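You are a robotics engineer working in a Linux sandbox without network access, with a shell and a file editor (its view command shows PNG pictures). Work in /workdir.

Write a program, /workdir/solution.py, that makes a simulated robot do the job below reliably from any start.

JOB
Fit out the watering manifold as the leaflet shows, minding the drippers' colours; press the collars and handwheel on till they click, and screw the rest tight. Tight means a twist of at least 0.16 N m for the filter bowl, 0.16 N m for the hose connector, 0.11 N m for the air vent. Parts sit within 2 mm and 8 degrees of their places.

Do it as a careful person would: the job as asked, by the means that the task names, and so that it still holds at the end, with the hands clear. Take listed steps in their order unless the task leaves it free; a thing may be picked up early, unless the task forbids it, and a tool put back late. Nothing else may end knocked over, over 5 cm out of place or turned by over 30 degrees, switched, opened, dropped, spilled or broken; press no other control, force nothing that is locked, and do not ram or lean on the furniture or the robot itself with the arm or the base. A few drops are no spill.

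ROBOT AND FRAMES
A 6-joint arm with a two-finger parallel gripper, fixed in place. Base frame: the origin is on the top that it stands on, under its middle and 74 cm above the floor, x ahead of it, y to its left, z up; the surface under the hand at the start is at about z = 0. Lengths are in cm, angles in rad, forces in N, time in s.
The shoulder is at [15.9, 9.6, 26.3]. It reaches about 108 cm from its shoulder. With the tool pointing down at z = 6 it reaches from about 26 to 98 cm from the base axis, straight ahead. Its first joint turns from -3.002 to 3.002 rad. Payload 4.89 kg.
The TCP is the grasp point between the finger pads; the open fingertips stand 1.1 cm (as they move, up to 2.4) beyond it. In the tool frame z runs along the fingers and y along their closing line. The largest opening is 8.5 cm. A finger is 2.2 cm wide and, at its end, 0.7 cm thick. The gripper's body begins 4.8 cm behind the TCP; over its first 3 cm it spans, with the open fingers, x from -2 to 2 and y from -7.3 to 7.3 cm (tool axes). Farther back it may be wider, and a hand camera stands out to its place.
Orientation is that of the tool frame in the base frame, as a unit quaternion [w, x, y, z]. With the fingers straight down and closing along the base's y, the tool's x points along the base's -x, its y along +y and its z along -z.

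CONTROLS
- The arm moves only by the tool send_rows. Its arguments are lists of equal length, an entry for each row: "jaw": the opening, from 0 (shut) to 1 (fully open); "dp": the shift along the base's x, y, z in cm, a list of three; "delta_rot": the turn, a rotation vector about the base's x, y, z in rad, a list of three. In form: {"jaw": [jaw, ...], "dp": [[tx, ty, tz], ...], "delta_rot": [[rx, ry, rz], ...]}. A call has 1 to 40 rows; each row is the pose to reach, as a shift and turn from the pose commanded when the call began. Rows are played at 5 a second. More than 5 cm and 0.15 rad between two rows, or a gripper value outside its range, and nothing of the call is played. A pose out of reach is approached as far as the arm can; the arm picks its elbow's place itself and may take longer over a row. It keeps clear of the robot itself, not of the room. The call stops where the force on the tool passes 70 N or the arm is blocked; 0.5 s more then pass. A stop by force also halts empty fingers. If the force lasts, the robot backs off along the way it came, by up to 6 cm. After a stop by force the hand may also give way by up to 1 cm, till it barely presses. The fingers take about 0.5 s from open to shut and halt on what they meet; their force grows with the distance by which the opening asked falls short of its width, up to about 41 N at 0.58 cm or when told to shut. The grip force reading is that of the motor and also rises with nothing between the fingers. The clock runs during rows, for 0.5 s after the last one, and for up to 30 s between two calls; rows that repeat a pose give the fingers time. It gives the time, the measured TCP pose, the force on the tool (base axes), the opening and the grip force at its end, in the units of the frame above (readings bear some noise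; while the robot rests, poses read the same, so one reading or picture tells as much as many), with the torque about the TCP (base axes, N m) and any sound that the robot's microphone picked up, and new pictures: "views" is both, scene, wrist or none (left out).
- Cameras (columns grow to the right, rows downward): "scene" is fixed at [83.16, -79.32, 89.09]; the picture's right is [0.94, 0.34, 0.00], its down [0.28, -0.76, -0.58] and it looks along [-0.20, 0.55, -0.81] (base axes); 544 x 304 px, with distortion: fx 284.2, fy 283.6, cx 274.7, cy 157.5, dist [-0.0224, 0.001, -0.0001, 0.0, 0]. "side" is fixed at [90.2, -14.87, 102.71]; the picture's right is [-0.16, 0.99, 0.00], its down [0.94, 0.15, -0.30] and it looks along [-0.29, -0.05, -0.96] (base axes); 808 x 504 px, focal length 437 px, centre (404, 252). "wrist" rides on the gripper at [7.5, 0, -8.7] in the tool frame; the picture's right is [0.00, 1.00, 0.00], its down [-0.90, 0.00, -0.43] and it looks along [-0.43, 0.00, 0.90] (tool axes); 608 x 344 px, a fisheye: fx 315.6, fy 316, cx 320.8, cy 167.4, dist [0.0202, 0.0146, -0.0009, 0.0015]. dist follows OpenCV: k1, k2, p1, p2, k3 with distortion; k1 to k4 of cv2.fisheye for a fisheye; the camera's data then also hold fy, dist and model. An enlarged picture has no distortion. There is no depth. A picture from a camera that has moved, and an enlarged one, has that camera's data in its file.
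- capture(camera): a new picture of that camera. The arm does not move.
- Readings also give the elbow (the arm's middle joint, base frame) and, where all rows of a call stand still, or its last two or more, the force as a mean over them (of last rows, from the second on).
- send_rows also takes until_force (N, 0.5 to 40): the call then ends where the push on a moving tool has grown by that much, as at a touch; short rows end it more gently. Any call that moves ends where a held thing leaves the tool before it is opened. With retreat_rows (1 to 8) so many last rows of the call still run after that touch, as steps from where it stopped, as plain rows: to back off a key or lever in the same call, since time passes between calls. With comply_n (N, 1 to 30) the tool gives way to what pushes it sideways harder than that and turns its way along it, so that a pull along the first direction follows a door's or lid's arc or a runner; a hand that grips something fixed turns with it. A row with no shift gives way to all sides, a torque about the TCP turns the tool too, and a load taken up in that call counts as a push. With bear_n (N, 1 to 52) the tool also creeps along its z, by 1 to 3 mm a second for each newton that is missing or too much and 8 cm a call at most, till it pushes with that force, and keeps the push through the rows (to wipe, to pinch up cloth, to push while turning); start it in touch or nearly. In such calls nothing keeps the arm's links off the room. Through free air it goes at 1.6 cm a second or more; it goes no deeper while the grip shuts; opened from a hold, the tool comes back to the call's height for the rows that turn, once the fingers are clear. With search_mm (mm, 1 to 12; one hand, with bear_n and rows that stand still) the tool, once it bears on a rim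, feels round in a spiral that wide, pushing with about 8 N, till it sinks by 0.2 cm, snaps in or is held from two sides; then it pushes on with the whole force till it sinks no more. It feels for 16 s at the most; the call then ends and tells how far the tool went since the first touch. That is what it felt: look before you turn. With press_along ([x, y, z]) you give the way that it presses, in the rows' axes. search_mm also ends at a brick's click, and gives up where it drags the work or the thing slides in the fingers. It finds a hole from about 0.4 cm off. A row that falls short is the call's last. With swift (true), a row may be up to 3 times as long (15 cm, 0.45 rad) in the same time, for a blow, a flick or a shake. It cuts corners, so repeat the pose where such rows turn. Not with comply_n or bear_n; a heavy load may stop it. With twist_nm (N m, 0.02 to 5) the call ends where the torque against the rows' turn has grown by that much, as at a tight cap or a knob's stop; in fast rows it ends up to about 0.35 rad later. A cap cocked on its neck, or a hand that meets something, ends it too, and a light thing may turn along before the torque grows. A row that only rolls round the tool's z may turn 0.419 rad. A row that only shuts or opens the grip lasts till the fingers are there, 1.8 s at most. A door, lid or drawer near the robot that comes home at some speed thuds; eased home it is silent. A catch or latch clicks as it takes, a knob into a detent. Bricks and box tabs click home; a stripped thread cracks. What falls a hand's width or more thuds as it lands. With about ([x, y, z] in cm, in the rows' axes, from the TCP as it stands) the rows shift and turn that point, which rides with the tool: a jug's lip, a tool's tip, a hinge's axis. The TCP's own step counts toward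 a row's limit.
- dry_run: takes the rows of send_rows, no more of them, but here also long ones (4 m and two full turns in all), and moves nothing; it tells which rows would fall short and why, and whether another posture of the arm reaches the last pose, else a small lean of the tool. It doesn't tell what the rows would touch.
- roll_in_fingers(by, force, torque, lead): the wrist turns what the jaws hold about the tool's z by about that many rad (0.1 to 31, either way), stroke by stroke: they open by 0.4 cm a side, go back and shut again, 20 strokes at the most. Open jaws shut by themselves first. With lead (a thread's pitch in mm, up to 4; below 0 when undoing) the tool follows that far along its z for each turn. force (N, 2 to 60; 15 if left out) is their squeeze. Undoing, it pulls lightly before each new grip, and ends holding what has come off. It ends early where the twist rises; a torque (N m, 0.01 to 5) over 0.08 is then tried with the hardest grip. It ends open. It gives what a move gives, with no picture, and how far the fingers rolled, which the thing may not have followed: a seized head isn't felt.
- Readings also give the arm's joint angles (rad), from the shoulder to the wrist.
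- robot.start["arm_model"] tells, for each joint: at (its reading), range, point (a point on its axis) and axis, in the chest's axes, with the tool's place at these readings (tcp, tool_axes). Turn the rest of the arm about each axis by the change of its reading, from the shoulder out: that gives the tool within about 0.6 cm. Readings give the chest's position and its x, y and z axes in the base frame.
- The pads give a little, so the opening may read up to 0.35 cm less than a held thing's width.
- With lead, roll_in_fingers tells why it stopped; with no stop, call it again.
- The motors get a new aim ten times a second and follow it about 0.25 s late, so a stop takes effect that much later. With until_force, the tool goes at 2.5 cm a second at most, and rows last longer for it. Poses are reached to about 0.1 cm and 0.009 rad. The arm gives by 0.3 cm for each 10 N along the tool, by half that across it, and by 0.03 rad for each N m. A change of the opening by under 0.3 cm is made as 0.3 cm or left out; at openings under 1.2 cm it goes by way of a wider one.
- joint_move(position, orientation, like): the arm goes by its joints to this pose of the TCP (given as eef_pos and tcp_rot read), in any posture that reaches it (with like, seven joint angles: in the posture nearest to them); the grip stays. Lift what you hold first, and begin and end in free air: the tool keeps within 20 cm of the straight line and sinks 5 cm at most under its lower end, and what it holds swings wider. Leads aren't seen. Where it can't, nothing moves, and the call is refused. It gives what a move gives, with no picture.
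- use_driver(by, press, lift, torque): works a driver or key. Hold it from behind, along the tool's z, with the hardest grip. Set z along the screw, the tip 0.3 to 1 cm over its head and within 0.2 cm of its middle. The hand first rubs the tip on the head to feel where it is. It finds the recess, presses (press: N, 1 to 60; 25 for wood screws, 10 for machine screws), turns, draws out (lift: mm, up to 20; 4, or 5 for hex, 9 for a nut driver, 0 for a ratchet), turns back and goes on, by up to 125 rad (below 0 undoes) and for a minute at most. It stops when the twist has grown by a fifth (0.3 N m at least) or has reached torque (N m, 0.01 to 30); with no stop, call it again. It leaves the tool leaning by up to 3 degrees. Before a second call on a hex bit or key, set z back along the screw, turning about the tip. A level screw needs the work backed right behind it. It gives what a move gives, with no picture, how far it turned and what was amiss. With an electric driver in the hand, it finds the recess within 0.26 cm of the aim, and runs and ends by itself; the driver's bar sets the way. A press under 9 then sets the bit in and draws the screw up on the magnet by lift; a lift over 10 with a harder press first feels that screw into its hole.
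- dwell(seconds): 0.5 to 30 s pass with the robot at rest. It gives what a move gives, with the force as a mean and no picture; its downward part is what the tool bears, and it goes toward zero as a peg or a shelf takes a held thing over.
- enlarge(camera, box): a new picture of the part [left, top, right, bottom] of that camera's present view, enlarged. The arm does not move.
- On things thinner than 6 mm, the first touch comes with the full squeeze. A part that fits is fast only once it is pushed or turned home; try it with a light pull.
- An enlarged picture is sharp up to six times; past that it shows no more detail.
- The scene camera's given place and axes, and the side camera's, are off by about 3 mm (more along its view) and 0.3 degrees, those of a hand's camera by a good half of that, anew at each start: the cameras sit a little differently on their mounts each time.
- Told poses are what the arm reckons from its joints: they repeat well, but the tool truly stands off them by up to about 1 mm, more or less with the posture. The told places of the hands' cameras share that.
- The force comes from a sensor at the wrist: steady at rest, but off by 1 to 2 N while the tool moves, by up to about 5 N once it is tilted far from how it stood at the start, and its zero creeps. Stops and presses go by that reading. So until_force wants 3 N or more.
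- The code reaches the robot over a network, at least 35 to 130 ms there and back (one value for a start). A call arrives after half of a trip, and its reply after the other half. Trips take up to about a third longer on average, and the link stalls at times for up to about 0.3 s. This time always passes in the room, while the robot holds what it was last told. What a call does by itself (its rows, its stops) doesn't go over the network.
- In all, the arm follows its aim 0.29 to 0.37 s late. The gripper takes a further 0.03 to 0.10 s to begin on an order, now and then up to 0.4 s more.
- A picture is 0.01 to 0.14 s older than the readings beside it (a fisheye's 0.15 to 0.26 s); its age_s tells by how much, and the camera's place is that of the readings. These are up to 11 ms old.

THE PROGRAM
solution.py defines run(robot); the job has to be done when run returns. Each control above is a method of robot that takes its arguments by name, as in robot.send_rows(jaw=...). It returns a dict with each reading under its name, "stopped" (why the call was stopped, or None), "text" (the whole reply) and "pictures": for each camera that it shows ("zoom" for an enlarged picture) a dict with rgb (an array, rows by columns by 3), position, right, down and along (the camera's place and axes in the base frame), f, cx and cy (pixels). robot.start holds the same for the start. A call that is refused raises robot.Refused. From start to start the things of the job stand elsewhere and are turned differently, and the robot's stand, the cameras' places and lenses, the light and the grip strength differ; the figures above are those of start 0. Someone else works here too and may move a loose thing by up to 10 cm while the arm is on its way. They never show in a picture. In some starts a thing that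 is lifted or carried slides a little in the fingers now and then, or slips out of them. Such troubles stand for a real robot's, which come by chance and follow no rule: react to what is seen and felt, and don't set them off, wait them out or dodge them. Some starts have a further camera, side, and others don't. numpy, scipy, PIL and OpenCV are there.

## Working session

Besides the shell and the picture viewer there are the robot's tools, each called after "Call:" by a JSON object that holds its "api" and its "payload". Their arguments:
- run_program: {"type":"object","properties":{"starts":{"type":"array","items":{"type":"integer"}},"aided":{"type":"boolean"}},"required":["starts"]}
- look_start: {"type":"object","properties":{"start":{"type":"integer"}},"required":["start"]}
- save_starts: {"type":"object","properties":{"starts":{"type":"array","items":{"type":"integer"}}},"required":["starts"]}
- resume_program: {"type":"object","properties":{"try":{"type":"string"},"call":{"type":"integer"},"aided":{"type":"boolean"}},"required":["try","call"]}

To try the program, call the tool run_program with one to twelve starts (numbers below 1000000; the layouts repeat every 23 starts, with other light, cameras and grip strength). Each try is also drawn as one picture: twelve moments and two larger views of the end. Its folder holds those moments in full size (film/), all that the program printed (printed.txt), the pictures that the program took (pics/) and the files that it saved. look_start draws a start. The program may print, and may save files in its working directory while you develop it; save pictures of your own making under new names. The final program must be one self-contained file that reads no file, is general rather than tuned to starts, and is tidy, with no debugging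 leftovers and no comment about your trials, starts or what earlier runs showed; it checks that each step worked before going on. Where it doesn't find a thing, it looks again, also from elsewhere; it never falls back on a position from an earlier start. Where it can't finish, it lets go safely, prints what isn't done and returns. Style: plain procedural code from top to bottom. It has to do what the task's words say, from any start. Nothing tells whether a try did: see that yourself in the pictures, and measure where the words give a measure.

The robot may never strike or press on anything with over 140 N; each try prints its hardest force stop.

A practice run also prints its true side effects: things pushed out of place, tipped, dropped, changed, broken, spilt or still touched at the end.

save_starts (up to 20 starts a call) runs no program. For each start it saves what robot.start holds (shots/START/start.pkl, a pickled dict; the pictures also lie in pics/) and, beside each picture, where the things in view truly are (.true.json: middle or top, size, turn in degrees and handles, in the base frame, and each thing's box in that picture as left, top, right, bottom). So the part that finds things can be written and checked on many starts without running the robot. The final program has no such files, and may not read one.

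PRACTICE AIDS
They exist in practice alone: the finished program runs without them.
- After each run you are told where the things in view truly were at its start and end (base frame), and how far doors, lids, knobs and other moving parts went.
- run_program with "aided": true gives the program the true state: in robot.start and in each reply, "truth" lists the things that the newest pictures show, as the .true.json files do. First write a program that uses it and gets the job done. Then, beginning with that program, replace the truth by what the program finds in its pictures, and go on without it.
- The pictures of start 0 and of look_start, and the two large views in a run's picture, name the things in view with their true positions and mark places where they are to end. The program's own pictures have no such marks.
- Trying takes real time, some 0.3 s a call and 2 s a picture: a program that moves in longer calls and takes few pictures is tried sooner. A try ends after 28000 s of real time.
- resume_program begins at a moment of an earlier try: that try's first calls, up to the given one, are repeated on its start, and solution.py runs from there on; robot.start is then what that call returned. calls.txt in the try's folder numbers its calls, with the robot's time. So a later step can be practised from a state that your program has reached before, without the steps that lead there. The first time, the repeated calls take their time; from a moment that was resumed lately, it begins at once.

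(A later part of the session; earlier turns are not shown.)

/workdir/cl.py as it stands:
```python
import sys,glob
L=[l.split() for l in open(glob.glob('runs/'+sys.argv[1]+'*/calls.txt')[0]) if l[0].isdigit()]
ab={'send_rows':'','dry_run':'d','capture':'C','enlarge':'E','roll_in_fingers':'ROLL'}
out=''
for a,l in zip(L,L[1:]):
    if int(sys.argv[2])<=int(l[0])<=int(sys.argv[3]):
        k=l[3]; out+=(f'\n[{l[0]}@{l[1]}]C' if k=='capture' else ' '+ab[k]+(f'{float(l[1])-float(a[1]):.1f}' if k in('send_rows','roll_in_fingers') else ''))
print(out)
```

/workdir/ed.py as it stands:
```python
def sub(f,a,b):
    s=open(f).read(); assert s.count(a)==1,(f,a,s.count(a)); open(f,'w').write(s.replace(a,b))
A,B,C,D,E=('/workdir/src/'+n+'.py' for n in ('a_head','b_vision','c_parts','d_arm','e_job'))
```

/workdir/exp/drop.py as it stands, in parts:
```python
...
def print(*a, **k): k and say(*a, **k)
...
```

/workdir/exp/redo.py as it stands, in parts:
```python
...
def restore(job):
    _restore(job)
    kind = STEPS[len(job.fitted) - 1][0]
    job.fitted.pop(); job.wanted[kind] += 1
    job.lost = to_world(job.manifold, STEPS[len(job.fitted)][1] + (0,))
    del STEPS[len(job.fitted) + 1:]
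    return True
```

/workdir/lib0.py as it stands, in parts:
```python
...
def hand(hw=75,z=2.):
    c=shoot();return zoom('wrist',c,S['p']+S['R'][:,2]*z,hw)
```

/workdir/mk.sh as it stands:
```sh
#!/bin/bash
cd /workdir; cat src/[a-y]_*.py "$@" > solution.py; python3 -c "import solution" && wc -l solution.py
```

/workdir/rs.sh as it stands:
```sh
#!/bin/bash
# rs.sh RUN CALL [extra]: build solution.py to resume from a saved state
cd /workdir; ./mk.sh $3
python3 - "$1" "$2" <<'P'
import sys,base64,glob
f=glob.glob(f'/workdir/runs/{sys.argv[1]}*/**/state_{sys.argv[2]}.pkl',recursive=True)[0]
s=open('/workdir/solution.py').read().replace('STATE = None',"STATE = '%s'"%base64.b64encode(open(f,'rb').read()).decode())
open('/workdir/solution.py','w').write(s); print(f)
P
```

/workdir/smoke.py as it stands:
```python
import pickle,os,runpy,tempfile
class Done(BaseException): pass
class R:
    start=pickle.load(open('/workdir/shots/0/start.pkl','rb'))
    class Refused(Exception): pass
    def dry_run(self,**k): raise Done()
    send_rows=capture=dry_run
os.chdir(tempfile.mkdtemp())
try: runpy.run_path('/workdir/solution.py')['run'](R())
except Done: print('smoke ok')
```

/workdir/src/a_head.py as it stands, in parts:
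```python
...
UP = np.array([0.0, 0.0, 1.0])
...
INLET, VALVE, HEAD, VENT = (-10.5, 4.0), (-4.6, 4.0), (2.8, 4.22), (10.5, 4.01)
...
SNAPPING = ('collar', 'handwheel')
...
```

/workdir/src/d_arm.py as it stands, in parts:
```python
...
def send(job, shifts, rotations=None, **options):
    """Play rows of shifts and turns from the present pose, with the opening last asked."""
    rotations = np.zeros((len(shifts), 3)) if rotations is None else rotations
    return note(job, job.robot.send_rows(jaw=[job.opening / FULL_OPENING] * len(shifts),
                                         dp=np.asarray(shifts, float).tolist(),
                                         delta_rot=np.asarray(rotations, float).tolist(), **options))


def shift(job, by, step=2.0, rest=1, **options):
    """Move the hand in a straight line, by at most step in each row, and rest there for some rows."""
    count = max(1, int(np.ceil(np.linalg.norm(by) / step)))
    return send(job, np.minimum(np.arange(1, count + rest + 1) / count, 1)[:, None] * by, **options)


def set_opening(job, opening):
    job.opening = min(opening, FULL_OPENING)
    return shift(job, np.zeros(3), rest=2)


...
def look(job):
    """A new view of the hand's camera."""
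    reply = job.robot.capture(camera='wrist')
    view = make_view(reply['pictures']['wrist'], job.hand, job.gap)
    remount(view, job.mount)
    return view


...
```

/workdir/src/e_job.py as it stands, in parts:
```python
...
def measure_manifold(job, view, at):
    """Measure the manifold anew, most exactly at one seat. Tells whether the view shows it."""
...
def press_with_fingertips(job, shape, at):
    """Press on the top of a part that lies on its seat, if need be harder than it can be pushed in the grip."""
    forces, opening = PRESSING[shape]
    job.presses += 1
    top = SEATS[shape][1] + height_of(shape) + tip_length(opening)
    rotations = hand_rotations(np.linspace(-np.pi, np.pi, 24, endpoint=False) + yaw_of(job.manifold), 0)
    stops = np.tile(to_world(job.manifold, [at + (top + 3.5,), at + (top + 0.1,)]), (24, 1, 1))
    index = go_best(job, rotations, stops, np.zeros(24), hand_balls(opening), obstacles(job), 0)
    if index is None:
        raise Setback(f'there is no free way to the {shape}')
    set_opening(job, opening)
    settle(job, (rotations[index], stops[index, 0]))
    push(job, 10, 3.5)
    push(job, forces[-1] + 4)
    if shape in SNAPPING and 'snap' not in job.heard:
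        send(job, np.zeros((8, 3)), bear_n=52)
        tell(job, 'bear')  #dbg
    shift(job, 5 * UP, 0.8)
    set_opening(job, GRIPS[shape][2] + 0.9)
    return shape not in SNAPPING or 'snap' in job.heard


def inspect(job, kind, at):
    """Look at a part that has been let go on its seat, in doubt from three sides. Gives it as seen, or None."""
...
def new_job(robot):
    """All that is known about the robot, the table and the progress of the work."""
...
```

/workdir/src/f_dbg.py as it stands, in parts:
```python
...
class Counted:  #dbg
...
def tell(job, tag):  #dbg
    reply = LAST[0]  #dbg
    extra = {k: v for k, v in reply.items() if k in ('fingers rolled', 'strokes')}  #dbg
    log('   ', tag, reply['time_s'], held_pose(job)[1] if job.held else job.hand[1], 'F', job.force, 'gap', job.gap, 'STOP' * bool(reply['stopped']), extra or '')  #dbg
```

```bash
cd /workdir && python3 cl.py 050_start1048 340 512; cat runs/050_start1048/printed.txt
```

```text
 1.1 1.0 3.1 1.0 2.9 2.3 3.4 1.5 1.6
[349@478.7]C E d 3.8 1.5
[354@484.8]C E 1.3 1.1 1.0 1.1 1.0 3.3 1.0 1.7 1.6 2.0 d 2.2 1.6
[369@504.5]C E 1.7 d 2.5 1.2
[375@510.6]C E 1.5 1.0 1.0 1.1 1.0 3.1 1.0 1.5 1.4 d 4.4
[388@528.0]C E 1.2 1.1 1.0 1.0 1.1 3.0 1.1 1.0 3.4 2.6 3.3 4.2 1.8 1.7
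[404@555.7]C E d 1.9 1.4
[409@559.8]C E 3.5 1.5 1.4 d 3.0
[416@569.7]C 2.5
[418@572.3]C E 1.1 1.1 1.0 1.1 2.3 ROLL62.2 ROLL19.6 1.4 2.3
[429@664.6]C E d 3.0 1.3
[434@679.4]C E 1.5 1.0 1.1 3.2 1.5 1.4 d 4.3 4.0 1.4 1.9 d 1.3 1.2
[450@704.5]C E 1.4 3.1 1.4 1.5 d 3.3
[458@715.8]C 2.5
[460@718.3]C E 1.5 1.0 1.0 2.1 ROLL63.8 ROLL20.1 1.2 2.1
[470@811.3]C E d 2.1 1.4
[475@815.6]C E 1.3 3.1 1.4 1.5 d 3.0
[483@826.5]C 2.5
[485@829.1]C E 1.2 1.0 1.1 1.0 1.1 3.5 2.2 2.8 3.3 1.5 1.8 d 1.1 1.4 1.1 6.2 4.0 2.2 2.2 1.4
[507@869.7]C E d 2.7 1.4
[512@876.0]C
Setback: the fingers have not closed on the collar.
The manifold is fitted out.
```

Call:
{"api": "resume_program", "payload": {"try": "050_start1048", "call": 514}}

```text
start 1048: the program ran to its end; ended at 879 s after 0 calls; force stops 1, the hardest at 80 N; side effects: none; picture: runs/067_start1048/film.png
truly, at the start (base frame, cm): watering manifold middle [66.5, -30.5, 3.4], turned -32.0 degrees; blue dripper middle [56.7, 1.6, 2.7], turned -18.0 degrees; yellow dripper middle [52.7, 2.9, 2.7], turned -18.0 degrees; red dripper middle [48.7, 4.2, 2.7], turned -18.0 degrees; red dripper middle [50.1, 8.4, 2.7], turned -18.0 degrees; blue dripper middle [58.0, 5.8, 2.7], turned -18.0 degrees; yellow dripper middle [54.0, 7.1, 2.7], turned -18.0 degrees; filter seal middle [85.5, -47.5, 0.4], turned -66.0 degrees; filter screen middle [96.4, -31.1, 2.5], turned -39.0 degrees; locking collar middle [35.6, -2.6, 0.8], turned -52.0 degrees; locking collar middle [50.7, -16.5, 0.8], turned -73.0 degrees; locking collar middle [43.6, -30.6, 0.8], turned -27.0 degrees; locking collar middle [37.9, 2.4, 0.8], turned -57.0 degrees; locking collar middle [42.8, -11.9, 0.8], turned -12.0 degrees; locking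 collar middle [48.0, -6.2, 0.8], turned -27.0 degrees; filter bowl middle [95.8, -42.4, 3.9], turned -41.0 degrees
truly, at the end (base frame, cm): watering manifold middle [66.5, -30.5, 3.4], turned -32.0 degrees; blue dripper middle [55.7, -27.9, 5.7], turned -51.0 degrees; yellow dripper middle [59.4, -30.1, 5.7], turned -50.0 degrees; red dripper middle [66.5, -34.5, 5.7], turned -49.0 degrees; red dripper middle [62.9, -32.3, 5.7], turned -48.0 degrees; blue dripper middle [70.0, -36.7, 5.7], turned -50.0 degrees; yellow dripper middle [73.6, -38.9, 5.7], turned -50.0 degrees; filter seal middle [85.5, -47.5, 0.4], turned -66.0 degrees; filter screen middle [96.4, -31.1, 2.5], turned -39.0 degrees; locking collar middle [73.7, -38.9, 4.6], turned -88.0 degrees; locking collar middle [62.9, -32.3, 4.6], turned -75.0 degrees; locking collar middle [59.3, -30.0, 4.6], turned -37.0 degrees; locking collar middle [70.1, -36.7, 4.6], turned -74.0 degrees; locking collar middle [66.5, -34.5, 4.6], turned -4.0 degrees; locking collar middle [55.8, -27.8, 4.6], turned -44.0 degrees; filter bowl middle [95.8, -42.4, 3.9], turned -41.0 degrees
{'stopped': None, 'time_s': 879.5, 'eef_pos': [85.93, -47.73, 2.81], 'wrist_force': [-0.7, -0.5, 0.7], 'finger_gap': 5.21, 'gripper_force': 0.1}
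```

Call:
{"api": "resume_program", "payload": {"try": "050_start1048", "call": 503}}

```text
start 1048: the program ran to its end; ended at 864 s after 0 calls; force stops 0; side effects: dm knob is still touched; picture: runs/068_start1048/film.png
truly, at the start (base frame, cm): watering manifold middle [66.5, -30.5, 3.4], turned -32.0 degrees; blue dripper middle [56.7, 1.6, 2.7], turned -18.0 degrees; yellow dripper middle [52.7, 2.9, 2.7], turned -18.0 degrees; red dripper middle [48.7, 4.2, 2.7], turned -18.0 degrees; red dripper middle [50.1, 8.4, 2.7], turned -18.0 degrees; blue dripper middle [58.0, 5.8, 2.7], turned -18.0 degrees; yellow dripper middle [54.0, 7.1, 2.7], turned -18.0 degrees; filter seal middle [85.5, -47.5, 0.4], turned -66.0 degrees; filter screen middle [96.4, -31.1, 2.5], turned -39.0 degrees; locking collar middle [35.6, -2.6, 0.8], turned -52.0 degrees; locking collar middle [50.7, -16.5, 0.8], turned -73.0 degrees; locking collar middle [43.6, -30.6, 0.8], turned -27.0 degrees; locking collar middle [37.9, 2.4, 0.8], turned -57.0 degrees; locking collar middle [42.8, -11.9, 0.8], turned -12.0 degrees; locking collar middle [48.0, -6.2, 0.8], turned -27.0 degrees; filter bowl middle [95.8, -42.4, 3.9], turned -41.0 degrees
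truly, at the end (base frame, cm): watering manifold middle [66.5, -30.5, 3.4], turned -32.0 degrees; blue dripper middle [55.7, -27.9, 5.7], turned -51.0 degrees; yellow dripper middle [59.4, -30.1, 5.7], turned -50.0 degrees; red dripper middle [66.5, -34.5, 5.7], turned -49.0 degrees; red dripper middle [62.9, -32.3, 5.7], turned -48.0 degrees; blue dripper middle [70.0, -36.7, 5.7], turned -50.0 degrees; yellow dripper middle [73.6, -38.9, 5.7], turned -50.0 degrees; filter seal middle [85.5, -47.5, 0.4], turned -66.0 degrees; filter screen middle [96.4, -31.1, 2.5], turned -39.0 degrees; locking collar middle [73.7, -38.9, 4.6], turned -88.0 degrees; locking collar middle [62.9, -32.3, 4.6], turned -75.0 degrees; locking collar middle [59.3, -30.0, 4.6], turned -37.0 degrees; locking collar middle [70.1, -36.7, 4.6], turned -74.0 degrees; locking collar middle [66.5, -34.5, 4.6], turned -4.0 degrees; locking collar middle [55.8, -27.8, 4.6], turned -44.0 degrees; filter bowl middle [95.8, -42.4, 3.9], turned -41.0 degrees
{'stopped': "stopped in row 17: the force on the tool changed by as much as was asked; the commanded pose now lies on the row's line, as far along as the tool got", 'time_s': 863.8, 'eef_pos': [64.67, -24.8, 9.07], 'wrist_force': [-1.0, 0.5, 4.5], 'finger_gap': 1.52, 'gripper_force': 0.1}
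```

```bash
cd /workdir && sed -n 498,507p runs/050_start1048/calls.txt; grep -B7 -A1 "^    bear" runs/*/log.txt | cut -c1-150 | head -60; grep -h "push 36" runs/*/log.txt | wc -l
```

```text
498 850.0 s dry_run
499 851.1 s send_rows
500 852.5 s send_rows
501 853.6 s send_rows
502 859.8 s send_rows
503 863.8 s send_rows
504 866.0 s send_rows
505 868.2 s send_rows
506 869.6 s send_rows
507 869.7 s capture
runs/040_start1015/log.txt-    off [0.011 0.04 ]
runs/040_start1015/log.txt-    push 16 875.2 [ 66.793 -21.22    4.137] F [0.1 0.2 1.7] gap 3.57 STOP 
runs/040_start1015/log.txt-    push 24 878.2 [ 66.793 -21.22    4.137] F [0.2 0.1 1.6] gap 3.57 STOP 
runs/040_start1015/log.txt-    push 32 881.7 [ 66.783 -21.23    4.127] F [-0.2 -0.1  1.9] gap 3.57 STOP 
runs/040_start1015/log.txt-    push 10 900.0 [ 66.68 -21.22   9.07] F [ 0.  -0.1  1.6] gap 1.53 STOP 
runs/040_start1015/log.txt-    push 36 904.0 [ 66.68 -21.22   9.06] F [-1.  -0.1  3.6] gap 1.53 STOP 
runs/040_start1015/log.txt-      heard snap 906.3
runs/040_start1015/log.txt:    bear 906.3 [ 66.67 -21.17   8.92] F [-11.75   5.89  40.36] gap 1.56  
runs/040_start1015/log.txt-  inspect [ 0.013  0.005 -0.006] 1.04
--
runs/042_start1028/log.txt-    off [-0.   -0.02]
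runs/042_start1028/log.txt-    push 16 1063.7 [ 71.85  -20.251   4.179] F [-0.3  0.   1. ] gap 3.56 STOP 
runs/042_start1028/log.txt-    push 24 1066.7 [ 71.862 -20.25    4.179] F [0.  0.1 1.2] gap 3.56 STOP 
runs/042_start1028/log.txt-    push 32 1070.5 [ 71.866 -20.254   4.179] F [-0.1  0.3  1.5] gap 3.56 STOP 
runs/042_start1028/log.txt-    push 10 1088.9 [ 71.85 -20.29   9.06] F [-0.1  0.2  1.3] gap 1.52 STOP 
runs/042_start1028/log.txt-    push 36 1093.2 [ 71.91 -20.33   9.06] F [-0.6  0.7  3.7] gap 1.12 STOP 
runs/042_start1028/log.txt-      heard snap 1095.5
runs/042_start1028/log.txt:    bear 1095.5 [ 71.95 -20.25   8.92] F [-8.15  6.71 39.35] gap 1.21  
runs/042_start1028/log.txt-      stopped stopped in row 6: the held thing left the tool; the commanded pose is now the measured one 1097.2 [ 71.81 -20
15
```

```bash
cd /workdir && cat > exp/hard.py <<'E'

def run(robot):
    job = new_job(robot); job.opening = 1.5
    for k in range(9):
        r = shift(job, -0.2 * UP, 0.1, rest=2)
        print(job.hand[1], job.force, job.gap, r.get('heard'), r['stopped'])
        if r['stopped'] or job.force[2] > 50: break
    r = shift(job, 5 * UP, 0.8); print(job.hand[1], job.force, r['stopped'])
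E
./mk.sh exp/hard.py
```

```text
2081 solution.py
```

Call:
{"api": "resume_program", "payload": {"try": "050_start1048", "call": 503}}

```text
start 1048: the program ran to its end; ended at 880 s after 10 calls; force stops 0; side effects: none; picture: runs/069_start1048/film.png
truly, at the start (base frame, cm): watering manifold middle [66.5, -30.5, 3.4], turned -32.0 degrees; blue dripper middle [56.7, 1.6, 2.7], turned -18.0 degrees; yellow dripper middle [52.7, 2.9, 2.7], turned -18.0 degrees; red dripper middle [48.7, 4.2, 2.7], turned -18.0 degrees; red dripper middle [50.1, 8.4, 2.7], turned -18.0 degrees; blue dripper middle [58.0, 5.8, 2.7], turned -18.0 degrees; yellow dripper middle [54.0, 7.1, 2.7], turned -18.0 degrees; filter seal middle [85.5, -47.5, 0.4], turned -66.0 degrees; filter screen middle [96.4, -31.1, 2.5], turned -39.0 degrees; locking collar middle [35.6, -2.6, 0.8], turned -52.0 degrees; locking collar middle [50.7, -16.5, 0.8], turned -73.0 degrees; locking collar middle [43.6, -30.6, 0.8], turned -27.0 degrees; locking collar middle [37.9, 2.4, 0.8], turned -57.0 degrees; locking collar middle [42.8, -11.9, 0.8], turned -12.0 degrees; locking collar middle [48.0, -6.2, 0.8], turned -27.0 degrees; filter bowl middle [95.8, -42.4, 3.9], turned -41.0 degrees
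truly, at the end (base frame, cm): watering manifold middle [66.5, -30.5, 3.4], turned -32.0 degrees; blue dripper middle [55.7, -27.9, 5.7], turned -51.0 degrees; yellow dripper middle [59.4, -30.1, 5.7], turned -50.0 degrees; red dripper middle [66.5, -34.5, 5.7], turned -49.0 degrees; red dripper middle [62.9, -32.3, 5.7], turned -48.0 degrees; blue dripper middle [70.1, -36.7, 5.7], turned -50.0 degrees; yellow dripper middle [73.6, -38.9, 5.7], turned -50.0 degrees; filter seal middle [85.5, -47.5, 0.4], turned -66.0 degrees; filter screen middle [96.4, -31.1, 2.5], turned -39.0 degrees; locking collar middle [73.7, -38.9, 4.6], turned -88.0 degrees; locking collar middle [62.9, -32.3, 4.6], turned -75.0 degrees; locking collar middle [59.3, -30.1, 4.6], turned -37.0 degrees; locking collar middle [70.1, -36.7, 4.6], turned -74.0 degrees; locking collar middle [66.5, -34.5, 4.6], turned -4.0 degrees; locking collar middle [55.8, -27.8, 4.6], turned -44.0 degrees; filter bowl middle [95.8, -42.4, 3.9], turned -41.0 degrees
[ 64.69 -24.81   9.06] [-2.06  1.37  8.71] 1.52 None None
[ 64.69 -24.79   9.05] [-2.7   0.29 12.94] 1.52 None None
[ 64.69 -24.81   9.05] [-5.01  2.77 17.91] 1.52 None None
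[ 64.69 -24.8    9.04] [-5.3   1.72 22.21] 1.52 None None
[ 64.69 -24.8    9.04] [-6.73  2.92 26.57] 1.52 None None
[ 64.69 -24.8    9.03] [-7.19  2.64 29.27] 1.52 None None
[ 64.69 -24.81   9.03] [-8.43  3.31 33.86] 1.56 None None
[ 64.65 -24.78   8.92] [-9.99  4.52 37.05] 1.56 snap None
[ 64.65 -24.82   8.93] [-12.12   7.47  43.95] 1.41 None None
[ 64.61 -24.8   12.13] [-0.1  0.1  0. ] None
```

```bash
cd /workdir && python3 - <<'E'
from ed import *
sub(E,'''    if shape in SNAPPING and 'snap' not in job.heard:
        send(job, np.zeros((8, 3)), bear_n=52)
        tell(job, 'bear')  #dbg
    shift(job, 5 * UP, 0.8)
''','''    for _ in range(13):
        if shape in SNAPPING and 'snap' not in job.heard and job.force[2] < 52 and job.hand[1][2] > top - 0.6:
            shift(job, -0.2 * UP, 0.1, rest=2)
            tell(job, 'bear')  #dbg
    shift(job, 0.045 * max(job.force[2], 0) * UP, 0.4)
    shift(job, 5 * UP, 0.8)
''')
E
cat > exp/hard.py <<'E'

def run(robot):
    robot = Counted(robot)
    job = new_job(robot)
    restore(job)
    job.opening = job.gap
    shift(job, 5 * UP, 0.8); set_opening(job, 5)
    measure_manifold(job, look(job), VALVE)
    job.heard = ''
    print(press_with_fingertips(job, 'handwheel', VALVE), inspect(job, 'handwheel', VALVE).pose[1])
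    print(open('log.txt').read())
E
grep "^== 14" runs/061_start1048/log.txt; ./rs.sh 061_start1048 $(grep "^== 14" runs/061_start1048/log.txt | awk '{print $(NF-2)}') exp/hard.py
```

```text
== 14 ('fit_part', 'handwheel') call 428 t 755.7
2086 solution.py
/workdir/runs/061_start1048/state_428.pkl
```

Call:
{"api": "resume_program", "payload": {"try": "050_start1048", "call": 503}}

```text
start 1048: the program ran to its end; ended at 891 s after 18 calls; force stops 0; side effects: none; picture: runs/070_start1048/film.png
truly, at the start (base frame, cm): watering manifold middle [66.5, -30.5, 3.4], turned -32.0 degrees; blue dripper middle [56.7, 1.6, 2.7], turned -18.0 degrees; yellow dripper middle [52.7, 2.9, 2.7], turned -18.0 degrees; red dripper middle [48.7, 4.2, 2.7], turned -18.0 degrees; red dripper middle [50.1, 8.4, 2.7], turned -18.0 degrees; blue dripper middle [58.0, 5.8, 2.7], turned -18.0 degrees; yellow dripper middle [54.0, 7.1, 2.7], turned -18.0 degrees; filter seal middle [85.5, -47.5, 0.4], turned -66.0 degrees; filter screen middle [96.4, -31.1, 2.5], turned -39.0 degrees; locking collar middle [35.6, -2.6, 0.8], turned -52.0 degrees; locking collar middle [50.7, -16.5, 0.8], turned -73.0 degrees; locking collar middle [43.6, -30.6, 0.8], turned -27.0 degrees; locking collar middle [37.9, 2.4, 0.8], turned -57.0 degrees; locking collar middle [42.8, -11.9, 0.8], turned -12.0 degrees; locking collar middle [48.0, -6.2, 0.8], turned -27.0 degrees; filter bowl middle [95.8, -42.4, 3.9], turned -41.0 degrees
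truly, at the end (base frame, cm): watering manifold middle [66.5, -30.5, 3.4], turned -32.0 degrees; blue dripper middle [55.7, -27.9, 5.7], turned -51.0 degrees; yellow dripper middle [59.4, -30.1, 5.7], turned -50.0 degrees; red dripper middle [66.5, -34.5, 5.7], turned -49.0 degrees; red dripper middle [62.9, -32.3, 5.7], turned -48.0 degrees; blue dripper middle [70.0, -36.7, 5.7], turned -50.0 degrees; yellow dripper middle [73.6, -38.9, 5.7], turned -50.0 degrees; filter seal middle [85.5, -47.5, 0.4], turned -66.0 degrees; filter screen middle [96.4, -31.1, 2.5], turned -39.0 degrees; locking collar middle [73.7, -38.9, 4.6], turned -88.0 degrees; locking collar middle [62.9, -32.3, 4.6], turned -75.0 degrees; locking collar middle [59.3, -30.0, 4.6], turned -37.0 degrees; locking collar middle [70.1, -36.7, 4.6], turned -74.0 degrees; locking collar middle [66.5, -34.5, 4.6], turned -4.0 degrees; locking collar middle [55.8, -27.8, 4.6], turned -44.0 degrees; filter bowl middle [95.8, -42.4, 3.9], turned -41.0 degrees
True [ 64.708 -24.696   4.035]
    push 10 882.0 [ 64.7  -24.79   9.06] F [-0.4  0.4  1.4] gap 1.52 STOP 
      heard snap 886.1
    push 36 886.1 [ 64.72 -24.77   8.93] F [ 0.8 -0.2  2.8] gap 1.52 STOP 
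  inspect [0.007 0.019 0.035] 1.06 0.47
```

```bash
cd /workdir && ./mk.sh && python3 smoke.py && cp -r src src_bak71
```

```text
2075 solution.py
smoke ok
```

Call:
{"api": "run_program", "payload": {"starts": [1058,1059,1060,1061,1062,1063,1064,1065,1066,1067,1068,1069]}}

```text
start 1058: the program ran to its end; ended at 1390 s after 723 calls; force stops 0; side effects: none; picture: runs/071_start1058/film.png
truly, at the start (base frame, cm): watering manifold middle [69.9, -33.2, 3.4], turned -37.0 degrees; blue dripper middle [50.6, 2.3, 2.7], turned -56.0 degrees; yellow dripper middle [48.3, 5.8, 2.7], turned -56.0 degrees; red dripper middle [46.0, 9.3, 2.7], turned -56.0 degrees; red dripper middle [49.6, 11.7, 2.7], turned -56.0 degrees; blue dripper middle [54.3, 4.7, 2.7], turned -56.0 degrees; yellow dripper middle [51.9, 8.2, 2.7], turned -56.0 degrees; filter seal middle [65.3, -47.3, 0.4], turned -32.0 degrees; filter screen middle [83.8, -29.0, 2.5], turned -28.0 degrees; locking collar middle [33.4, -5.3, 0.8], turned -51.0 degrees; locking collar middle [36.3, -14.4, 0.8], turned -66.0 degrees; locking collar middle [51.4, -22.9, 0.8], turned -52.0 degrees; locking collar middle [39.4, -8.8, 0.8], turned -36.0 degrees; locking collar middle [44.0, -23.5, 0.8], turned -66.0 degrees; locking collar middle [43.7, -16.4, 0.8], turned -43.0 degrees; filter bowl middle [101.1, -32.1, 3.9], turned -60.0 degrees
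truly, at the end (base frame, cm): watering manifold middle [69.9, -33.2, 3.4], turned -36.0 degrees; blue dripper middle [59.4, -29.7, 5.7], turned 94.0 degrees; yellow dripper middle [62.8, -32.2, 5.7], turned -93.0 degrees; red dripper middle [69.5, -37.2, 5.7], turned -96.0 degrees; red dripper middle [66.1, -34.7, 5.7], turned -93.0 degrees; blue dripper middle [72.9, -39.7, 5.7], turned -93.0 degrees; yellow dripper middle [76.3, -42.1, 5.7], turned -96.0 degrees; filter seal middle [74.7, -31.5, 5.3], turned -21.0 degrees; filter screen middle [74.6, -31.4, 7.9], turned -34.0 degrees; locking collar middle [76.3, -42.1, 4.6], turned -43.0 degrees; locking collar middle [72.9, -39.6, 4.6], turned -56.0 degrees; locking collar middle [66.1, -34.7, 4.6], turned -58.0 degrees; locking collar middle [69.5, -37.1, 4.6], turned -43.0 degrees; locking collar middle [59.4, -29.7, 4.6], turned -101.0 degrees; locking collar middle [62.8, -32.2, 4.6], turned -48.0 degrees; filter bowl middle [74.6, -31.4, 7.5], turned -10.0 degrees
Setback: the blue dripper has left the fingers.
Setback: the red dripper has left the fingers.
Setback: the red dripper has left the fingers.
The manifold is fitted out.
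calls 723 time 1389.6

start 1059: the program ran to its end; ended at 1107 s after 591 calls; force stops 0; side effects: none; picture: runs/071_start1059/film.png
truly, at the start (base frame, cm): watering manifold middle [31.9, 1.1, 3.4], turned -63.0 degrees; blue dripper middle [17.1, 36.4, 2.7], turned -54.0 degrees; yellow dripper middle [14.6, 39.8, 2.7], turned -54.0 degrees; red dripper middle [12.1, 43.2, 2.7], turned -54.0 degrees; red dripper middle [15.7, 45.8, 2.7], turned -54.0 degrees; blue dripper middle [20.6, 39.0, 2.7], turned -54.0 degrees; yellow dripper middle [18.2, 42.4, 2.7], turned -54.0 degrees; filter seal middle [46.6, -12.8, 0.4], turned -30.0 degrees; filter screen middle [55.0, -11.9, 2.5], turned -19.0 degrees; locking collar middle [-0.6, 21.5, 0.8], turned -63.0 degrees; locking collar middle [4.5, 28.4, 0.8], turned -56.0 degrees; locking collar middle [22.6, 22.2, 0.8], turned -22.0 degrees; locking collar middle [4.4, 38.4, 0.8], turned -63.0 degrees; locking collar middle [13.4, 20.1, 0.8], turned -17.0 degrees; locking collar middle [11.7, 32.3, 0.8], turned -58.0 degrees; filter bowl middle [65.4, 3.3, 3.9], turned -35.0 degrees
truly, at the end (base frame, cm): watering manifold middle [31.9, 1.1, 3.4], turned -63.0 degrees; blue dripper middle [31.7, -6.1, 5.7], turned -147.0 degrees; yellow dripper middle [33.5, -9.8, 5.7], turned -162.0 degrees; red dripper middle [29.8, -2.3, 5.7], turned -162.0 degrees; red dripper middle [27.9, 1.5, 5.7], turned -147.0 degrees; blue dripper middle [24.1, 9.0, 5.7], turned -87.0 degrees; yellow dripper middle [26.0, 5.2, 5.7], turned -132.0 degrees; filter seal middle [36.9, 0.5, 5.2], turned -20.0 degrees; filter screen middle [36.9, 0.6, 7.9], turned -8.0 degrees; locking collar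 middle [33.6, -9.8, 4.6], turned 173.0 degrees; locking collar middle [29.8, -2.3, 4.6], turned -156.0 degrees; locking collar middle [27.9, 1.5, 4.6], turned -86.0 degrees; locking collar middle [24.1, 9.0, 4.6], turned -142.0 degrees; locking collar middle [31.7, -6.0, 4.6], turned -104.0 degrees; locking collar middle [26.0, 5.2, 4.6], turned -137.0 degrees; filter bowl middle [36.9, 0.5, 7.5], turned -132.0 degrees
The manifold is fitted out.
calls 591 time 1107.2

start 1060: the program ran to its end; ended at 1135 s after 627 calls; force stops 0; side effects: none; picture: runs/071_start1060/film.png
truly, at the start (base frame, cm): watering manifold middle [69.4, -33.3, 3.4], turned -53.0 degrees; blue dripper middle [68.1, -1.5, 2.7], turned -55.0 degrees; yellow dripper middle [65.7, 1.9, 2.7], turned -55.0 degrees; red dripper middle [63.3, 5.3, 2.7], turned -55.0 degrees; red dripper middle [66.9, 7.9, 2.7], turned -55.0 degrees; blue dripper middle [71.7, 1.0, 2.7], turned -55.0 degrees; yellow dripper middle [69.3, 4.4, 2.7], turned -55.0 degrees; filter seal middle [80.7, -48.3, 0.4], turned -38.0 degrees; filter screen middle [85.0, -26.9, 2.5], turned -45.0 degrees; locking collar middle [32.8, -12.2, 0.8], turned -53.0 degrees; locking collar middle [54.9, -9.2, 0.8], turned -65.0 degrees; locking collar middle [53.2, -16.4, 0.8], turned -44.0 degrees; locking collar middle [39.3, -9.5, 0.8], turned -76.0 degrees; locking collar middle [46.1, -1.6, 0.8], turned -50.0 degrees; locking collar middle [48.0, -7.8, 0.8], turned -81.0 degrees; filter bowl middle [95.7, -41.5, 3.9], turned -56.0 degrees
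truly, at the end (base frame, cm): watering manifold middle [69.4, -33.3, 3.4], turned -53.0 degrees; blue dripper middle [60.4, -26.9, 5.7], turned -77.0 degrees; yellow dripper middle [62.9, -30.3, 5.7], turned -77.0 degrees; red dripper middle [65.4, -33.6, 5.7], turned -93.0 degrees; red dripper middle [68.0, -36.9, 5.7], turned -93.0 degrees; blue dripper middle [70.5, -40.3, 5.7], turned -93.0 degrees; yellow dripper middle [73.0, -43.6, 5.7], turned -92.0 degrees; filter seal middle [74.5, -33.0, 5.2], turned -32.0 degrees; filter screen middle [74.5, -33.0, 7.9], turned -52.0 degrees; locking collar middle [73.0, -43.7, 4.6], turned 134.0 degrees; locking collar middle [68.0, -37.0, 4.6], turned -74.0 degrees; locking collar middle [65.4, -33.6, 4.6], turned -50.0 degrees; locking collar middle [70.5, -40.3, 4.6], turned -84.0 degrees; locking collar middle [62.9, -30.3, 4.6], turned -57.0 degrees; locking collar middle [60.4, -26.9, 4.6], turned -89.0 degrees; filter bowl middle [74.4, -32.9, 7.5], turned -55.0 degrees
The manifold is fitted out.
calls 627 time 1134.6

start 1061: the program ran to its end; ended at 1156 s after 605 calls; force stops 0; side effects: none; picture: runs/071_start1061/film.png
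truly, at the start (base frame, cm): watering manifold middle [69.1, -26.9, 3.4], turned -26.0 degrees; blue dripper middle [48.6, 1.1, 2.7], turned -68.0 degrees; yellow dripper middle [47.0, 5.0, 2.7], turned -68.0 degrees; red dripper middle [45.5, 8.9, 2.7], turned -68.0 degrees; red dripper middle [49.6, 10.5, 2.7], turned -68.0 degrees; blue dripper middle [52.7, 2.7, 2.7], turned -68.0 degrees; yellow dripper middle [51.1, 6.6, 2.7], turned -68.0 degrees; filter seal middle [79.4, -46.5, 0.4], turned -32.0 degrees; filter screen middle [87.7, -35.5, 2.5], turned -35.0 degrees; locking collar middle [31.7, -9.1, 0.8], turned -12.0 degrees; locking collar middle [40.9, -25.4, 0.8], turned -31.0 degrees; locking collar middle [50.3, -17.5, 0.8], turned -29.0 degrees; locking collar middle [38.3, -1.9, 0.8], turned -46.0 degrees; locking collar middle [45.0, -3.5, 0.8], turned -43.0 degrees; locking collar middle [53.6, -7.3, 0.8], turned -66.0 degrees; filter bowl middle [98.9, -33.2, 3.9], turned -50.0 degrees
truly, at the end (base frame, cm): watering manifold middle [69.1, -26.8, 3.4], turned -25.0 degrees; blue dripper middle [58.1, -25.5, 5.7], turned -94.0 degrees; yellow dripper middle [77.1, -34.4, 5.7], turned -94.0 degrees; red dripper middle [69.5, -30.8, 5.7], turned -94.0 degrees; red dripper middle [65.7, -29.1, 5.7], turned -109.0 degrees; blue dripper middle [73.3, -32.6, 5.7], turned -94.0 degrees; yellow dripper middle [61.9, -27.3, 5.7], turned -93.0 degrees; filter seal middle [73.5, -24.2, 5.2], turned -27.0 degrees; filter screen middle [73.4, -24.2, 7.9], turned -31.0 degrees; locking collar middle [77.1, -34.4, 4.6], turned -175.0 degrees; locking collar middle [58.1, -25.4, 4.6], turned -17.0 degrees; locking collar middle [61.9, -27.2, 4.6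], turned -38.0 degrees; locking collar middle [73.3, -32.6, 4.6], turned -56.0 degrees; locking collar middle [65.7, -29.0, 4.6], turned -68.0 degrees; locking collar middle [69.5, -30.8, 4.6], turned -75.0 degrees; filter bowl middle [73.4, -24.2, 7.5], turned 0.0 degrees
The manifold is fitted out.
calls 605 time 1155.7

start 1062: the program ran to its end; ended at 1131 s after 620 calls; force stops 0; side effects: none; picture: runs/071_start1062/film.png
truly, at the start (base frame, cm): watering manifold middle [70.7, -32.3, 3.4], turned -39.0 degrees; blue dripper middle [51.9, -0.4, 2.7], turned -32.0 degrees; yellow dripper middle [48.3, 1.9, 2.7], turned -32.0 degrees; red dripper middle [44.8, 4.1, 2.7], turned -32.0 degrees; red dripper middle [47.1, 7.8, 2.7], turned -32.0 degrees; blue dripper middle [54.2, 3.3, 2.7], turned -32.0 degrees; yellow dripper middle [50.7, 5.6, 2.7], turned -32.0 degrees; filter seal middle [80.5, -50.9, 0.4], turned -64.0 degrees; filter screen middle [93.3, -34.7, 2.5], turned -41.0 degrees; locking collar middle [36.4, -14.5, 0.8], turned -53.0 degrees; locking collar middle [42.2, -21.7, 0.8], turned -38.0 degrees; locking collar middle [47.2, -25.9, 0.8], turned -65.0 degrees; locking collar middle [39.4, -6.1, 0.8], turned -80.0 degrees; locking collar middle [51.1, -12.0, 0.8], turned -56.0 degrees; locking collar middle [46.0, -15.4, 0.8], turned -11.0 degrees; filter bowl middle [98.0, -40.8, 3.9], turned -79.0 degrees
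truly, at the end (base frame, cm): watering manifold middle [70.7, -32.3, 3.4], turned -38.0 degrees; blue dripper middle [60.4, -28.5, 5.7], turned -56.0 degrees; yellow dripper middle [76.9, -41.5, 5.7], turned -55.0 degrees; red dripper middle [70.3, -36.3, 5.7], turned -55.0 degrees; red dripper middle [67.0, -33.6, 5.7], turned -71.0 degrees; blue dripper middle [73.6, -38.8, 5.7], turned -56.0 degrees; yellow dripper middle [63.7, -31.0, 5.7], turned -55.0 degrees; filter seal middle [75.6, -30.7, 5.2], turned -57.0 degrees; filter screen middle [75.6, -30.7, 7.9], turned -49.0 degrees; locking collar middle [76.9, -41.5, 4.6], turned -38.0 degrees; locking collar middle [67.0, -33.6, 4.6], turned -32.0 degrees; locking collar middle [70.3, -36.3, 4.6], turned -59.0 degrees; locking collar middle [73.6, -38.9, 4.6], turned -86.0 degrees; locking collar middle [63.7, -31.0, 4.6], turned -65.0 degrees; locking collar middle [60.4, -28.4, 4.6], turned -19.0 degrees; filter bowl middle [75.5, -30.7, 7.5], turned -78.0 degrees
The manifold is fitted out.
calls 620 time 1130.6

start 1063: the program ran to its end; ended at 1224 s after 616 calls; force stops 0; side effects: none; picture: runs/071_start1063/film.png
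truly, at the start (base frame, cm): watering manifold middle [70.0, 25.3, 3.4], turned 9.0 degrees; blue dripper middle [38.2, 39.0, 2.7], turned -8.0 degrees; yellow dripper middle [34.1, 39.6, 2.7], turned -8.0 degrees; red dripper middle [29.9, 40.2, 2.7], turned -8.0 degrees; red dripper middle [30.5, 44.6, 2.7], turned -8.0 degrees; blue dripper middle [38.8, 43.4, 2.7], turned -8.0 degrees; yellow dripper middle [34.7, 44.0, 2.7], turned -8.0 degrees; filter seal middle [94.2, 28.6, 0.4], turned 4.0 degrees; filter screen middle [92.8, 40.1, 2.5], turned 12.0 degrees; locking collar middle [39.4, 10.6, 0.8], turned 36.0 degrees; locking collar middle [33.1, 13.7, 0.8], turned 5.0 degrees; locking collar middle [41.6, 22.0, 0.8], turned -15.0 degrees; locking collar middle [24.8, 21.0, 0.8], turned 23.0 degrees; locking collar middle [30.6, 31.9, 0.8], turned 0.0 degrees; locking collar middle [41.0, 32.3, 0.8], turned 7.0 degrees; filter bowl middle [98.9, 46.0, 3.9], turned 5.0 degrees
truly, at the end (base frame, cm): watering manifold middle [69.9, 25.4, 3.4], turned 9.0 degrees; blue dripper middle [60.2, 20.3, 5.7], turned -29.0 degrees; yellow dripper middle [64.3, 21.0, 5.7], turned -43.0 degrees; red dripper middle [68.4, 21.7, 5.7], turned -44.0 degrees; red dripper middle [72.6, 22.3, 5.7], turned -43.0 degrees; blue dripper middle [76.7, 23.1, 5.7], turned -38.0 degrees; yellow dripper middle [80.9, 23.8, 5.7], turned -43.0 degrees; filter seal middle [72.0, 29.9, 5.2], turned 9.0 degrees; filter screen middle [72.1, 30.0, 7.9], turned 6.0 degrees; locking collar middle [72.6, 22.4, 4.6], turned 51.0 degrees; locking collar middle [76.7, 23.0, 4.6], turned 15.0 degrees; locking collar middle [64.3, 21.0, 4.6], turned -14.0 degrees; locking collar middle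 [80.9, 23.7, 4.6], turned -164.0 degrees; locking collar middle [68.4, 21.7, 4.6], turned -20.0 degrees; locking collar middle [60.1, 20.3, 4.6], turned 16.0 degrees; filter bowl middle [72.0, 30.0, 7.5], turned 80.0 degrees
The manifold is fitted out.
calls 616 time 1223.6

start 1064: the program ran to its end; ended at 1242 s after 668 calls; force stops 0; side effects: none; picture: runs/071_start1064/film.png
truly, at the start (base frame, cm): watering manifold middle [68.4, -30.5, 3.4], turned -17.0 degrees; blue dripper middle [54.4, -0.9, 2.7], turned -44.0 degrees; yellow dripper middle [51.3, 2.0, 2.7], turned -44.0 degrees; red dripper middle [48.3, 4.9, 2.7], turned -44.0 degrees; red dripper middle [51.3, 8.1, 2.7], turned -44.0 degrees; blue dripper middle [57.4, 2.3, 2.7], turned -44.0 degrees; yellow dripper middle [54.4, 5.2, 2.7], turned -44.0 degrees; filter seal middle [80.7, -52.5, 0.4], turned -68.0 degrees; filter screen middle [90.6, -47.3, 2.5], turned -66.0 degrees; locking collar middle [35.9, -2.3, 0.8], turned -37.0 degrees; locking collar middle [54.6, -8.9, 0.8], turned -16.0 degrees; locking collar middle [38.4, -24.3, 0.8], turned -23.0 degrees; locking collar middle [37.8, -10.3, 0.8], turned -44.0 degrees; locking collar middle [43.8, -5.6, 0.8], turned -61.0 degrees; locking collar middle [45.0, -18.0, 0.8], turned -13.0 degrees; filter bowl middle [104.1, -32.2, 3.9], turned -15.0 degrees
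truly, at the end (base frame, cm): watering manifold middle [68.3, -30.5, 3.4], turned -16.0 degrees; blue dripper middle [57.3, -30.8, 5.7], turned -76.0 degrees; yellow dripper middle [61.3, -31.9, 5.7], turned -76.0 degrees; red dripper middle [65.4, -33.2, 5.7], turned -75.0 degrees; red dripper middle [69.4, -34.3, 5.7], turned -75.0 degrees; blue dripper middle [73.4, -35.5, 5.7], turned -75.0 degrees; yellow dripper middle [77.5, -36.7, 5.7], turned -76.0 degrees; filter seal middle [72.3, -27.3, 5.2], turned -67.0 degrees; filter screen middle [72.3, -27.3, 7.9], turned -64.0 degrees; locking collar middle [77.4, -36.7, 4.6], turned -40.0 degrees; locking collar middle [65.4, -33.1, 4.6], turned -37.0 degrees; locking collar middle [61.3, -31.9, 4.6], turned 5.0 degrees; locking collar middle [73.4, -35.5, 4.6], turned -46.0 degrees; locking collar middle [69.4, -34.3, 4.6], turned -79.0 degrees; locking collar middle [57.3, -30.7, 4.6], turned 10.0 degrees; filter bowl middle [72.2, -27.2, 7.5], turned 47.0 degrees
Setback: the filter bowl has slid in the fingers.
The manifold is fitted out.
calls 668 time 1241.8

start 1065: the program ran to its end; ended at 1447 s after 728 calls; force stops 0; side effects: none; picture: runs/071_start1065/film.png
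truly, at the start (base frame, cm): watering manifold middle [67.5, -33.6, 3.4], turned -51.0 degrees; blue dripper middle [49.6, -1.3, 2.7], turned -55.0 degrees; yellow dripper middle [47.2, 2.2, 2.7], turned -55.0 degrees; red dripper middle [44.7, 5.6, 2.7], turned -55.0 degrees; red dripper middle [48.3, 8.1, 2.7], turned -55.0 degrees; blue dripper middle [53.2, 1.3, 2.7], turned -55.0 degrees; yellow dripper middle [50.8, 4.7, 2.7], turned -55.0 degrees; filter seal middle [85.2, -46.7, 0.4], turned -43.0 degrees; filter screen middle [94.9, -38.9, 2.5], turned -39.0 degrees; locking collar middle [38.1, -14.2, 0.8], turned -61.0 degrees; locking collar middle [36.9, -21.7, 0.8], turned -74.0 degrees; locking collar middle [60.3, -10.3, 0.8], turned -57.0 degrees; locking collar middle [37.8, -5.7, 0.8], turned -84.0 degrees; locking collar middle [49.0, -18.0, 0.8], turned -41.0 degrees; locking collar middle [47.2, -7.4, 0.8], turned -40.0 degrees; filter bowl middle [100.7, -31.2, 3.9], turned -66.0 degrees
truly, at the end (base frame, cm): watering manifold middle [67.5, -33.5, 3.4], turned -50.0 degrees; blue dripper middle [58.2, -27.7, 5.7], turned -78.0 degrees; yellow dripper middle [71.6, -43.8, 5.7], turned -75.0 degrees; red dripper middle [66.2, -37.3, 5.7], turned -90.0 degrees; red dripper middle [63.5, -34.1, 5.7], turned -90.0 degrees; blue dripper middle [68.9, -40.6, 5.7], turned -75.0 degrees; yellow dripper middle [60.9, -30.9, 5.7], turned -91.0 degrees; filter seal middle [72.6, -33.1, 5.2], turned -36.0 degrees; filter screen middle [72.6, -33.0, 7.9], turned -43.0 degrees; locking collar middle [66.2, -37.3, 4.6], turned -55.0 degrees; locking collar middle [63.6, -34.1, 4.6], turned -63.0 degrees; locking collar middle [68.9, -40.6, 4.6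], turned -94.0 degrees; locking collar middle [71.6, -43.8, 4.6], turned -20.0 degrees; locking collar middle [58.2, -27.6, 4.6], turned -48.0 degrees; locking collar middle [60.9, -30.8, 4.6], turned -91.0 degrees; filter bowl middle [72.6, -33.0, 7.5], turned -35.0 degrees
Setback: the collar has left the fingers.
The manifold is fitted out.
calls 728 time 1447.1

start 1066: the simulator could not run this start; take another

start 1067: the program ran to its end; ended at 1214 s after 701 calls; force stops 0; side effects: none; picture: runs/071_start1067/film.png
truly, at the start (base frame, cm): watering manifold middle [69.2, -27.3, 3.4], turned -27.0 degrees; blue dripper middle [49.3, -0.3, 2.7], turned -65.0 degrees; yellow dripper middle [47.6, 3.5, 2.7], turned -65.0 degrees; red dripper middle [45.8, 7.3, 2.7], turned -65.0 degrees; red dripper middle [49.8, 9.1, 2.7], turned -65.0 degrees; blue dripper middle [53.3, 1.5, 2.7], turned -65.0 degrees; yellow dripper middle [51.6, 5.3, 2.7], turned -65.0 degrees; filter seal middle [75.9, -49.0, 0.4], turned -67.0 degrees; filter screen middle [84.0, -38.5, 2.5], turned -71.0 degrees; locking collar middle [32.4, -16.9, 0.8], turned -20.0 degrees; locking collar middle [38.2, -14.0, 0.8], turned -74.0 degrees; locking collar middle [46.1, -23.8, 0.8], turned -75.0 degrees; locking collar middle [37.8, -5.5, 0.8], turned -42.0 degrees; locking collar middle [59.0, -8.0, 0.8], turned -58.0 degrees; locking collar middle [46.2, -9.7, 0.8], turned -51.0 degrees; filter bowl middle [101.6, -34.7, 3.9], turned -64.0 degrees
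truly, at the end (base frame, cm): watering manifold middle [69.1, -27.3, 3.4], turned -27.0 degrees; blue dripper middle [58.2, -25.6, 5.7], turned -93.0 degrees; yellow dripper middle [76.9, -35.2, 5.7], turned -92.0 degrees; red dripper middle [69.4, -31.3, 5.7], turned -93.0 degrees; red dripper middle [65.7, -29.4, 5.7], turned -93.0 degrees; blue dripper middle [73.2, -33.3, 5.7], turned -85.0 degrees; yellow dripper middle [62.0, -27.5, 5.7], turned -93.0 degrees; filter seal middle [73.6, -24.8, 5.2], turned -48.0 degrees; filter screen middle [73.6, -24.9, 7.9], turned -69.0 degrees; locking collar middle [76.9, -35.1, 4.6], turned -4.0 degrees; locking collar middle [65.7, -29.4, 4.6], turned -71.0 degrees; locking collar middle [58.3, -25.5, 4.6], turned -37.0 degrees; locking collar middle [73.2, -33.2, 4.6], turned 130.0 degrees; locking collar middle [69.5, -31.3, 4.6], turned -71.0 degrees; locking collar middle [62.0, -27.5, 4.6], turned -49.0 degrees; filter bowl middle [73.6, -24.9, 7.5], turned -9.0 degrees
Setback: the blue dripper has slid in the fingers.
Setback: the collar has left the fingers.
The manifold is fitted out.
calls 701 time 1214.2

start 1068: the program ran to its end; ended at 1112 s after 608 calls; force stops 0; side effects: none; picture: runs/071_start1068/film.png
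truly, at the start (base frame, cm): watering manifold middle [33.8, 6.6, 3.4], turned -55.0 degrees; blue dripper middle [18.2, 34.0, 2.7], turned -73.0 degrees; yellow dripper middle [16.9, 38.0, 2.7], turned -73.0 degrees; red dripper middle [15.7, 42.0, 2.7], turned -73.0 degrees; red dripper middle [19.9, 43.3, 2.7], turned -73.0 degrees; blue dripper middle [22.4, 35.3, 2.7], turned -73.0 degrees; yellow dripper middle [21.1, 39.3, 2.7], turned -73.0 degrees; filter seal middle [38.2, -18.3, 0.4], turned -18.0 degrees; filter screen middle [55.1, -2.0, 2.5], turned -49.0 degrees; locking collar middle [-1.7, 28.2, 0.8], turned -29.0 degrees; locking collar middle [0.9, 22.0, 0.8], turned -76.0 degrees; locking collar middle [19.5, 20.0, 0.8], turned -48.0 degrees; locking collar middle [11.7, 47.2, 0.8], turned -63.0 degrees; locking collar middle [11.1, 21.2, 0.8], turned -24.0 degrees; locking collar middle [24.7, 26.1, 0.8], turned -58.0 degrees; filter bowl middle [67.8, -3.9, 3.9], turned -68.0 degrees
truly, at the end (base frame, cm): watering manifold middle [33.9, 6.6, 3.4], turned -55.0 degrees; blue dripper middle [34.7, -0.5, 5.7], turned -158.0 degrees; yellow dripper middle [37.0, -3.9, 5.7], turned -158.0 degrees; red dripper middle [32.3, 2.9, 5.7], turned -157.0 degrees; red dripper middle [29.9, 6.4, 5.7], turned 36.0 degrees; blue dripper middle [25.1, 13.3, 5.7], turned -129.0 degrees; yellow dripper middle [27.5, 9.9, 5.7], turned 52.0 degrees; filter seal middle [38.9, 6.7, 5.2], turned 17.0 degrees; filter screen middle [38.9, 6.7, 7.9], turned -45.0 degrees; locking collar middle [29.9, 6.4, 4.6], turned -84.0 degrees; locking collar middle [37.1, -4.0, 4.6], turned -178.0 degrees; locking collar middle [32.3, 2.9, 4.6], turned -73.0 degrees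; locking collar middle [25.1, 13.3, 4.6], turned -123.0 degrees; locking collar middle [34.7, -0.5, 4.6], turned -64.0 degrees; locking collar middle [27.5, 9.8, 4.6], turned -83.0 degrees; filter bowl middle [38.9, 6.7, 7.5], turned -59.0 degrees
Setback: the fingers have not closed on the collar.
The manifold is fitted out.
calls 608 time 1111.7

start 1069: the program ran to its end; ended at 1026 s after 547 calls; force stops 0; side effects: none; picture: runs/071_start1069/film.png
truly, at the start (base frame, cm): watering manifold middle [39.0, 8.8, 3.4], turned -41.0 degrees; blue dripper middle [19.7, 32.3, 2.7], turned -43.0 degrees; yellow dripper middle [16.6, 35.2, 2.7], turned -43.0 degrees; red dripper middle [13.6, 38.1, 2.7], turned -43.0 degrees; red dripper middle [16.6, 41.3, 2.7], turned -43.0 degrees; blue dripper middle [22.7, 35.6, 2.7], turned -43.0 degrees; yellow dripper middle [19.6, 38.4, 2.7], turned -43.0 degrees; filter seal middle [32.2, -15.3, 0.4], turned -59.0 degrees; filter screen middle [58.0, 8.7, 2.5], turned -9.0 degrees; locking collar middle [0.7, 17.7, 0.8], turned -19.0 degrees; locking collar middle [4.5, 26.5, 0.8], turned -69.0 degrees; locking collar middle [19.1, 16.8, 0.8], turned -34.0 degrees; locking collar middle [5.0, 39.1, 0.8], turned -23.0 degrees; locking collar middle [7.2, 32.6, 0.8], turned -55.0 degrees; locking collar middle [27.8, 23.2, 0.8], turned -79.0 degrees; filter bowl middle [66.8, 2.6, 3.9], turned -37.0 degrees
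truly, at the end (base frame, cm): watering manifold middle [39.0, 8.8, 3.4], turned -41.0 degrees; blue dripper middle [41.5, 2.1, 5.7], turned -99.0 degrees; yellow dripper middle [44.7, -0.7, 5.7], turned -115.0 degrees; red dripper middle [38.3, 4.8, 5.7], turned -114.0 degrees; red dripper middle [35.2, 7.6, 5.7], turned -114.0 degrees; blue dripper middle [28.8, 13.1, 5.7], turned -84.0 degrees; yellow dripper middle [32.0, 10.3, 5.7], turned -98.0 degrees; filter seal middle [43.9, 10.1, 5.2], turned -10.0 degrees; filter screen middle [43.8, 10.1, 7.9], turned -5.0 degrees; locking collar middle [44.7, -0.7, 4.6], turned -141.0 degrees; locking collar middle [38.4, 4.8, 4.6], turned -154.0 degrees; locking collar middle [41.5, 2.1, 4.6], turned -77.0 degrees; locking collar middle [28.9, 13.1, 4.6], turned -96.0 degrees; locking collar middle [35.2, 7.6, 4.6], turned -128.0 degrees; locking collar middle [32.0, 10.3, 4.6], turned -105.0 degrees; filter bowl middle [43.9, 10.1, 7.5], turned -26.0 degrees
The manifold is fitted out.
calls 547 time 1025.8
```

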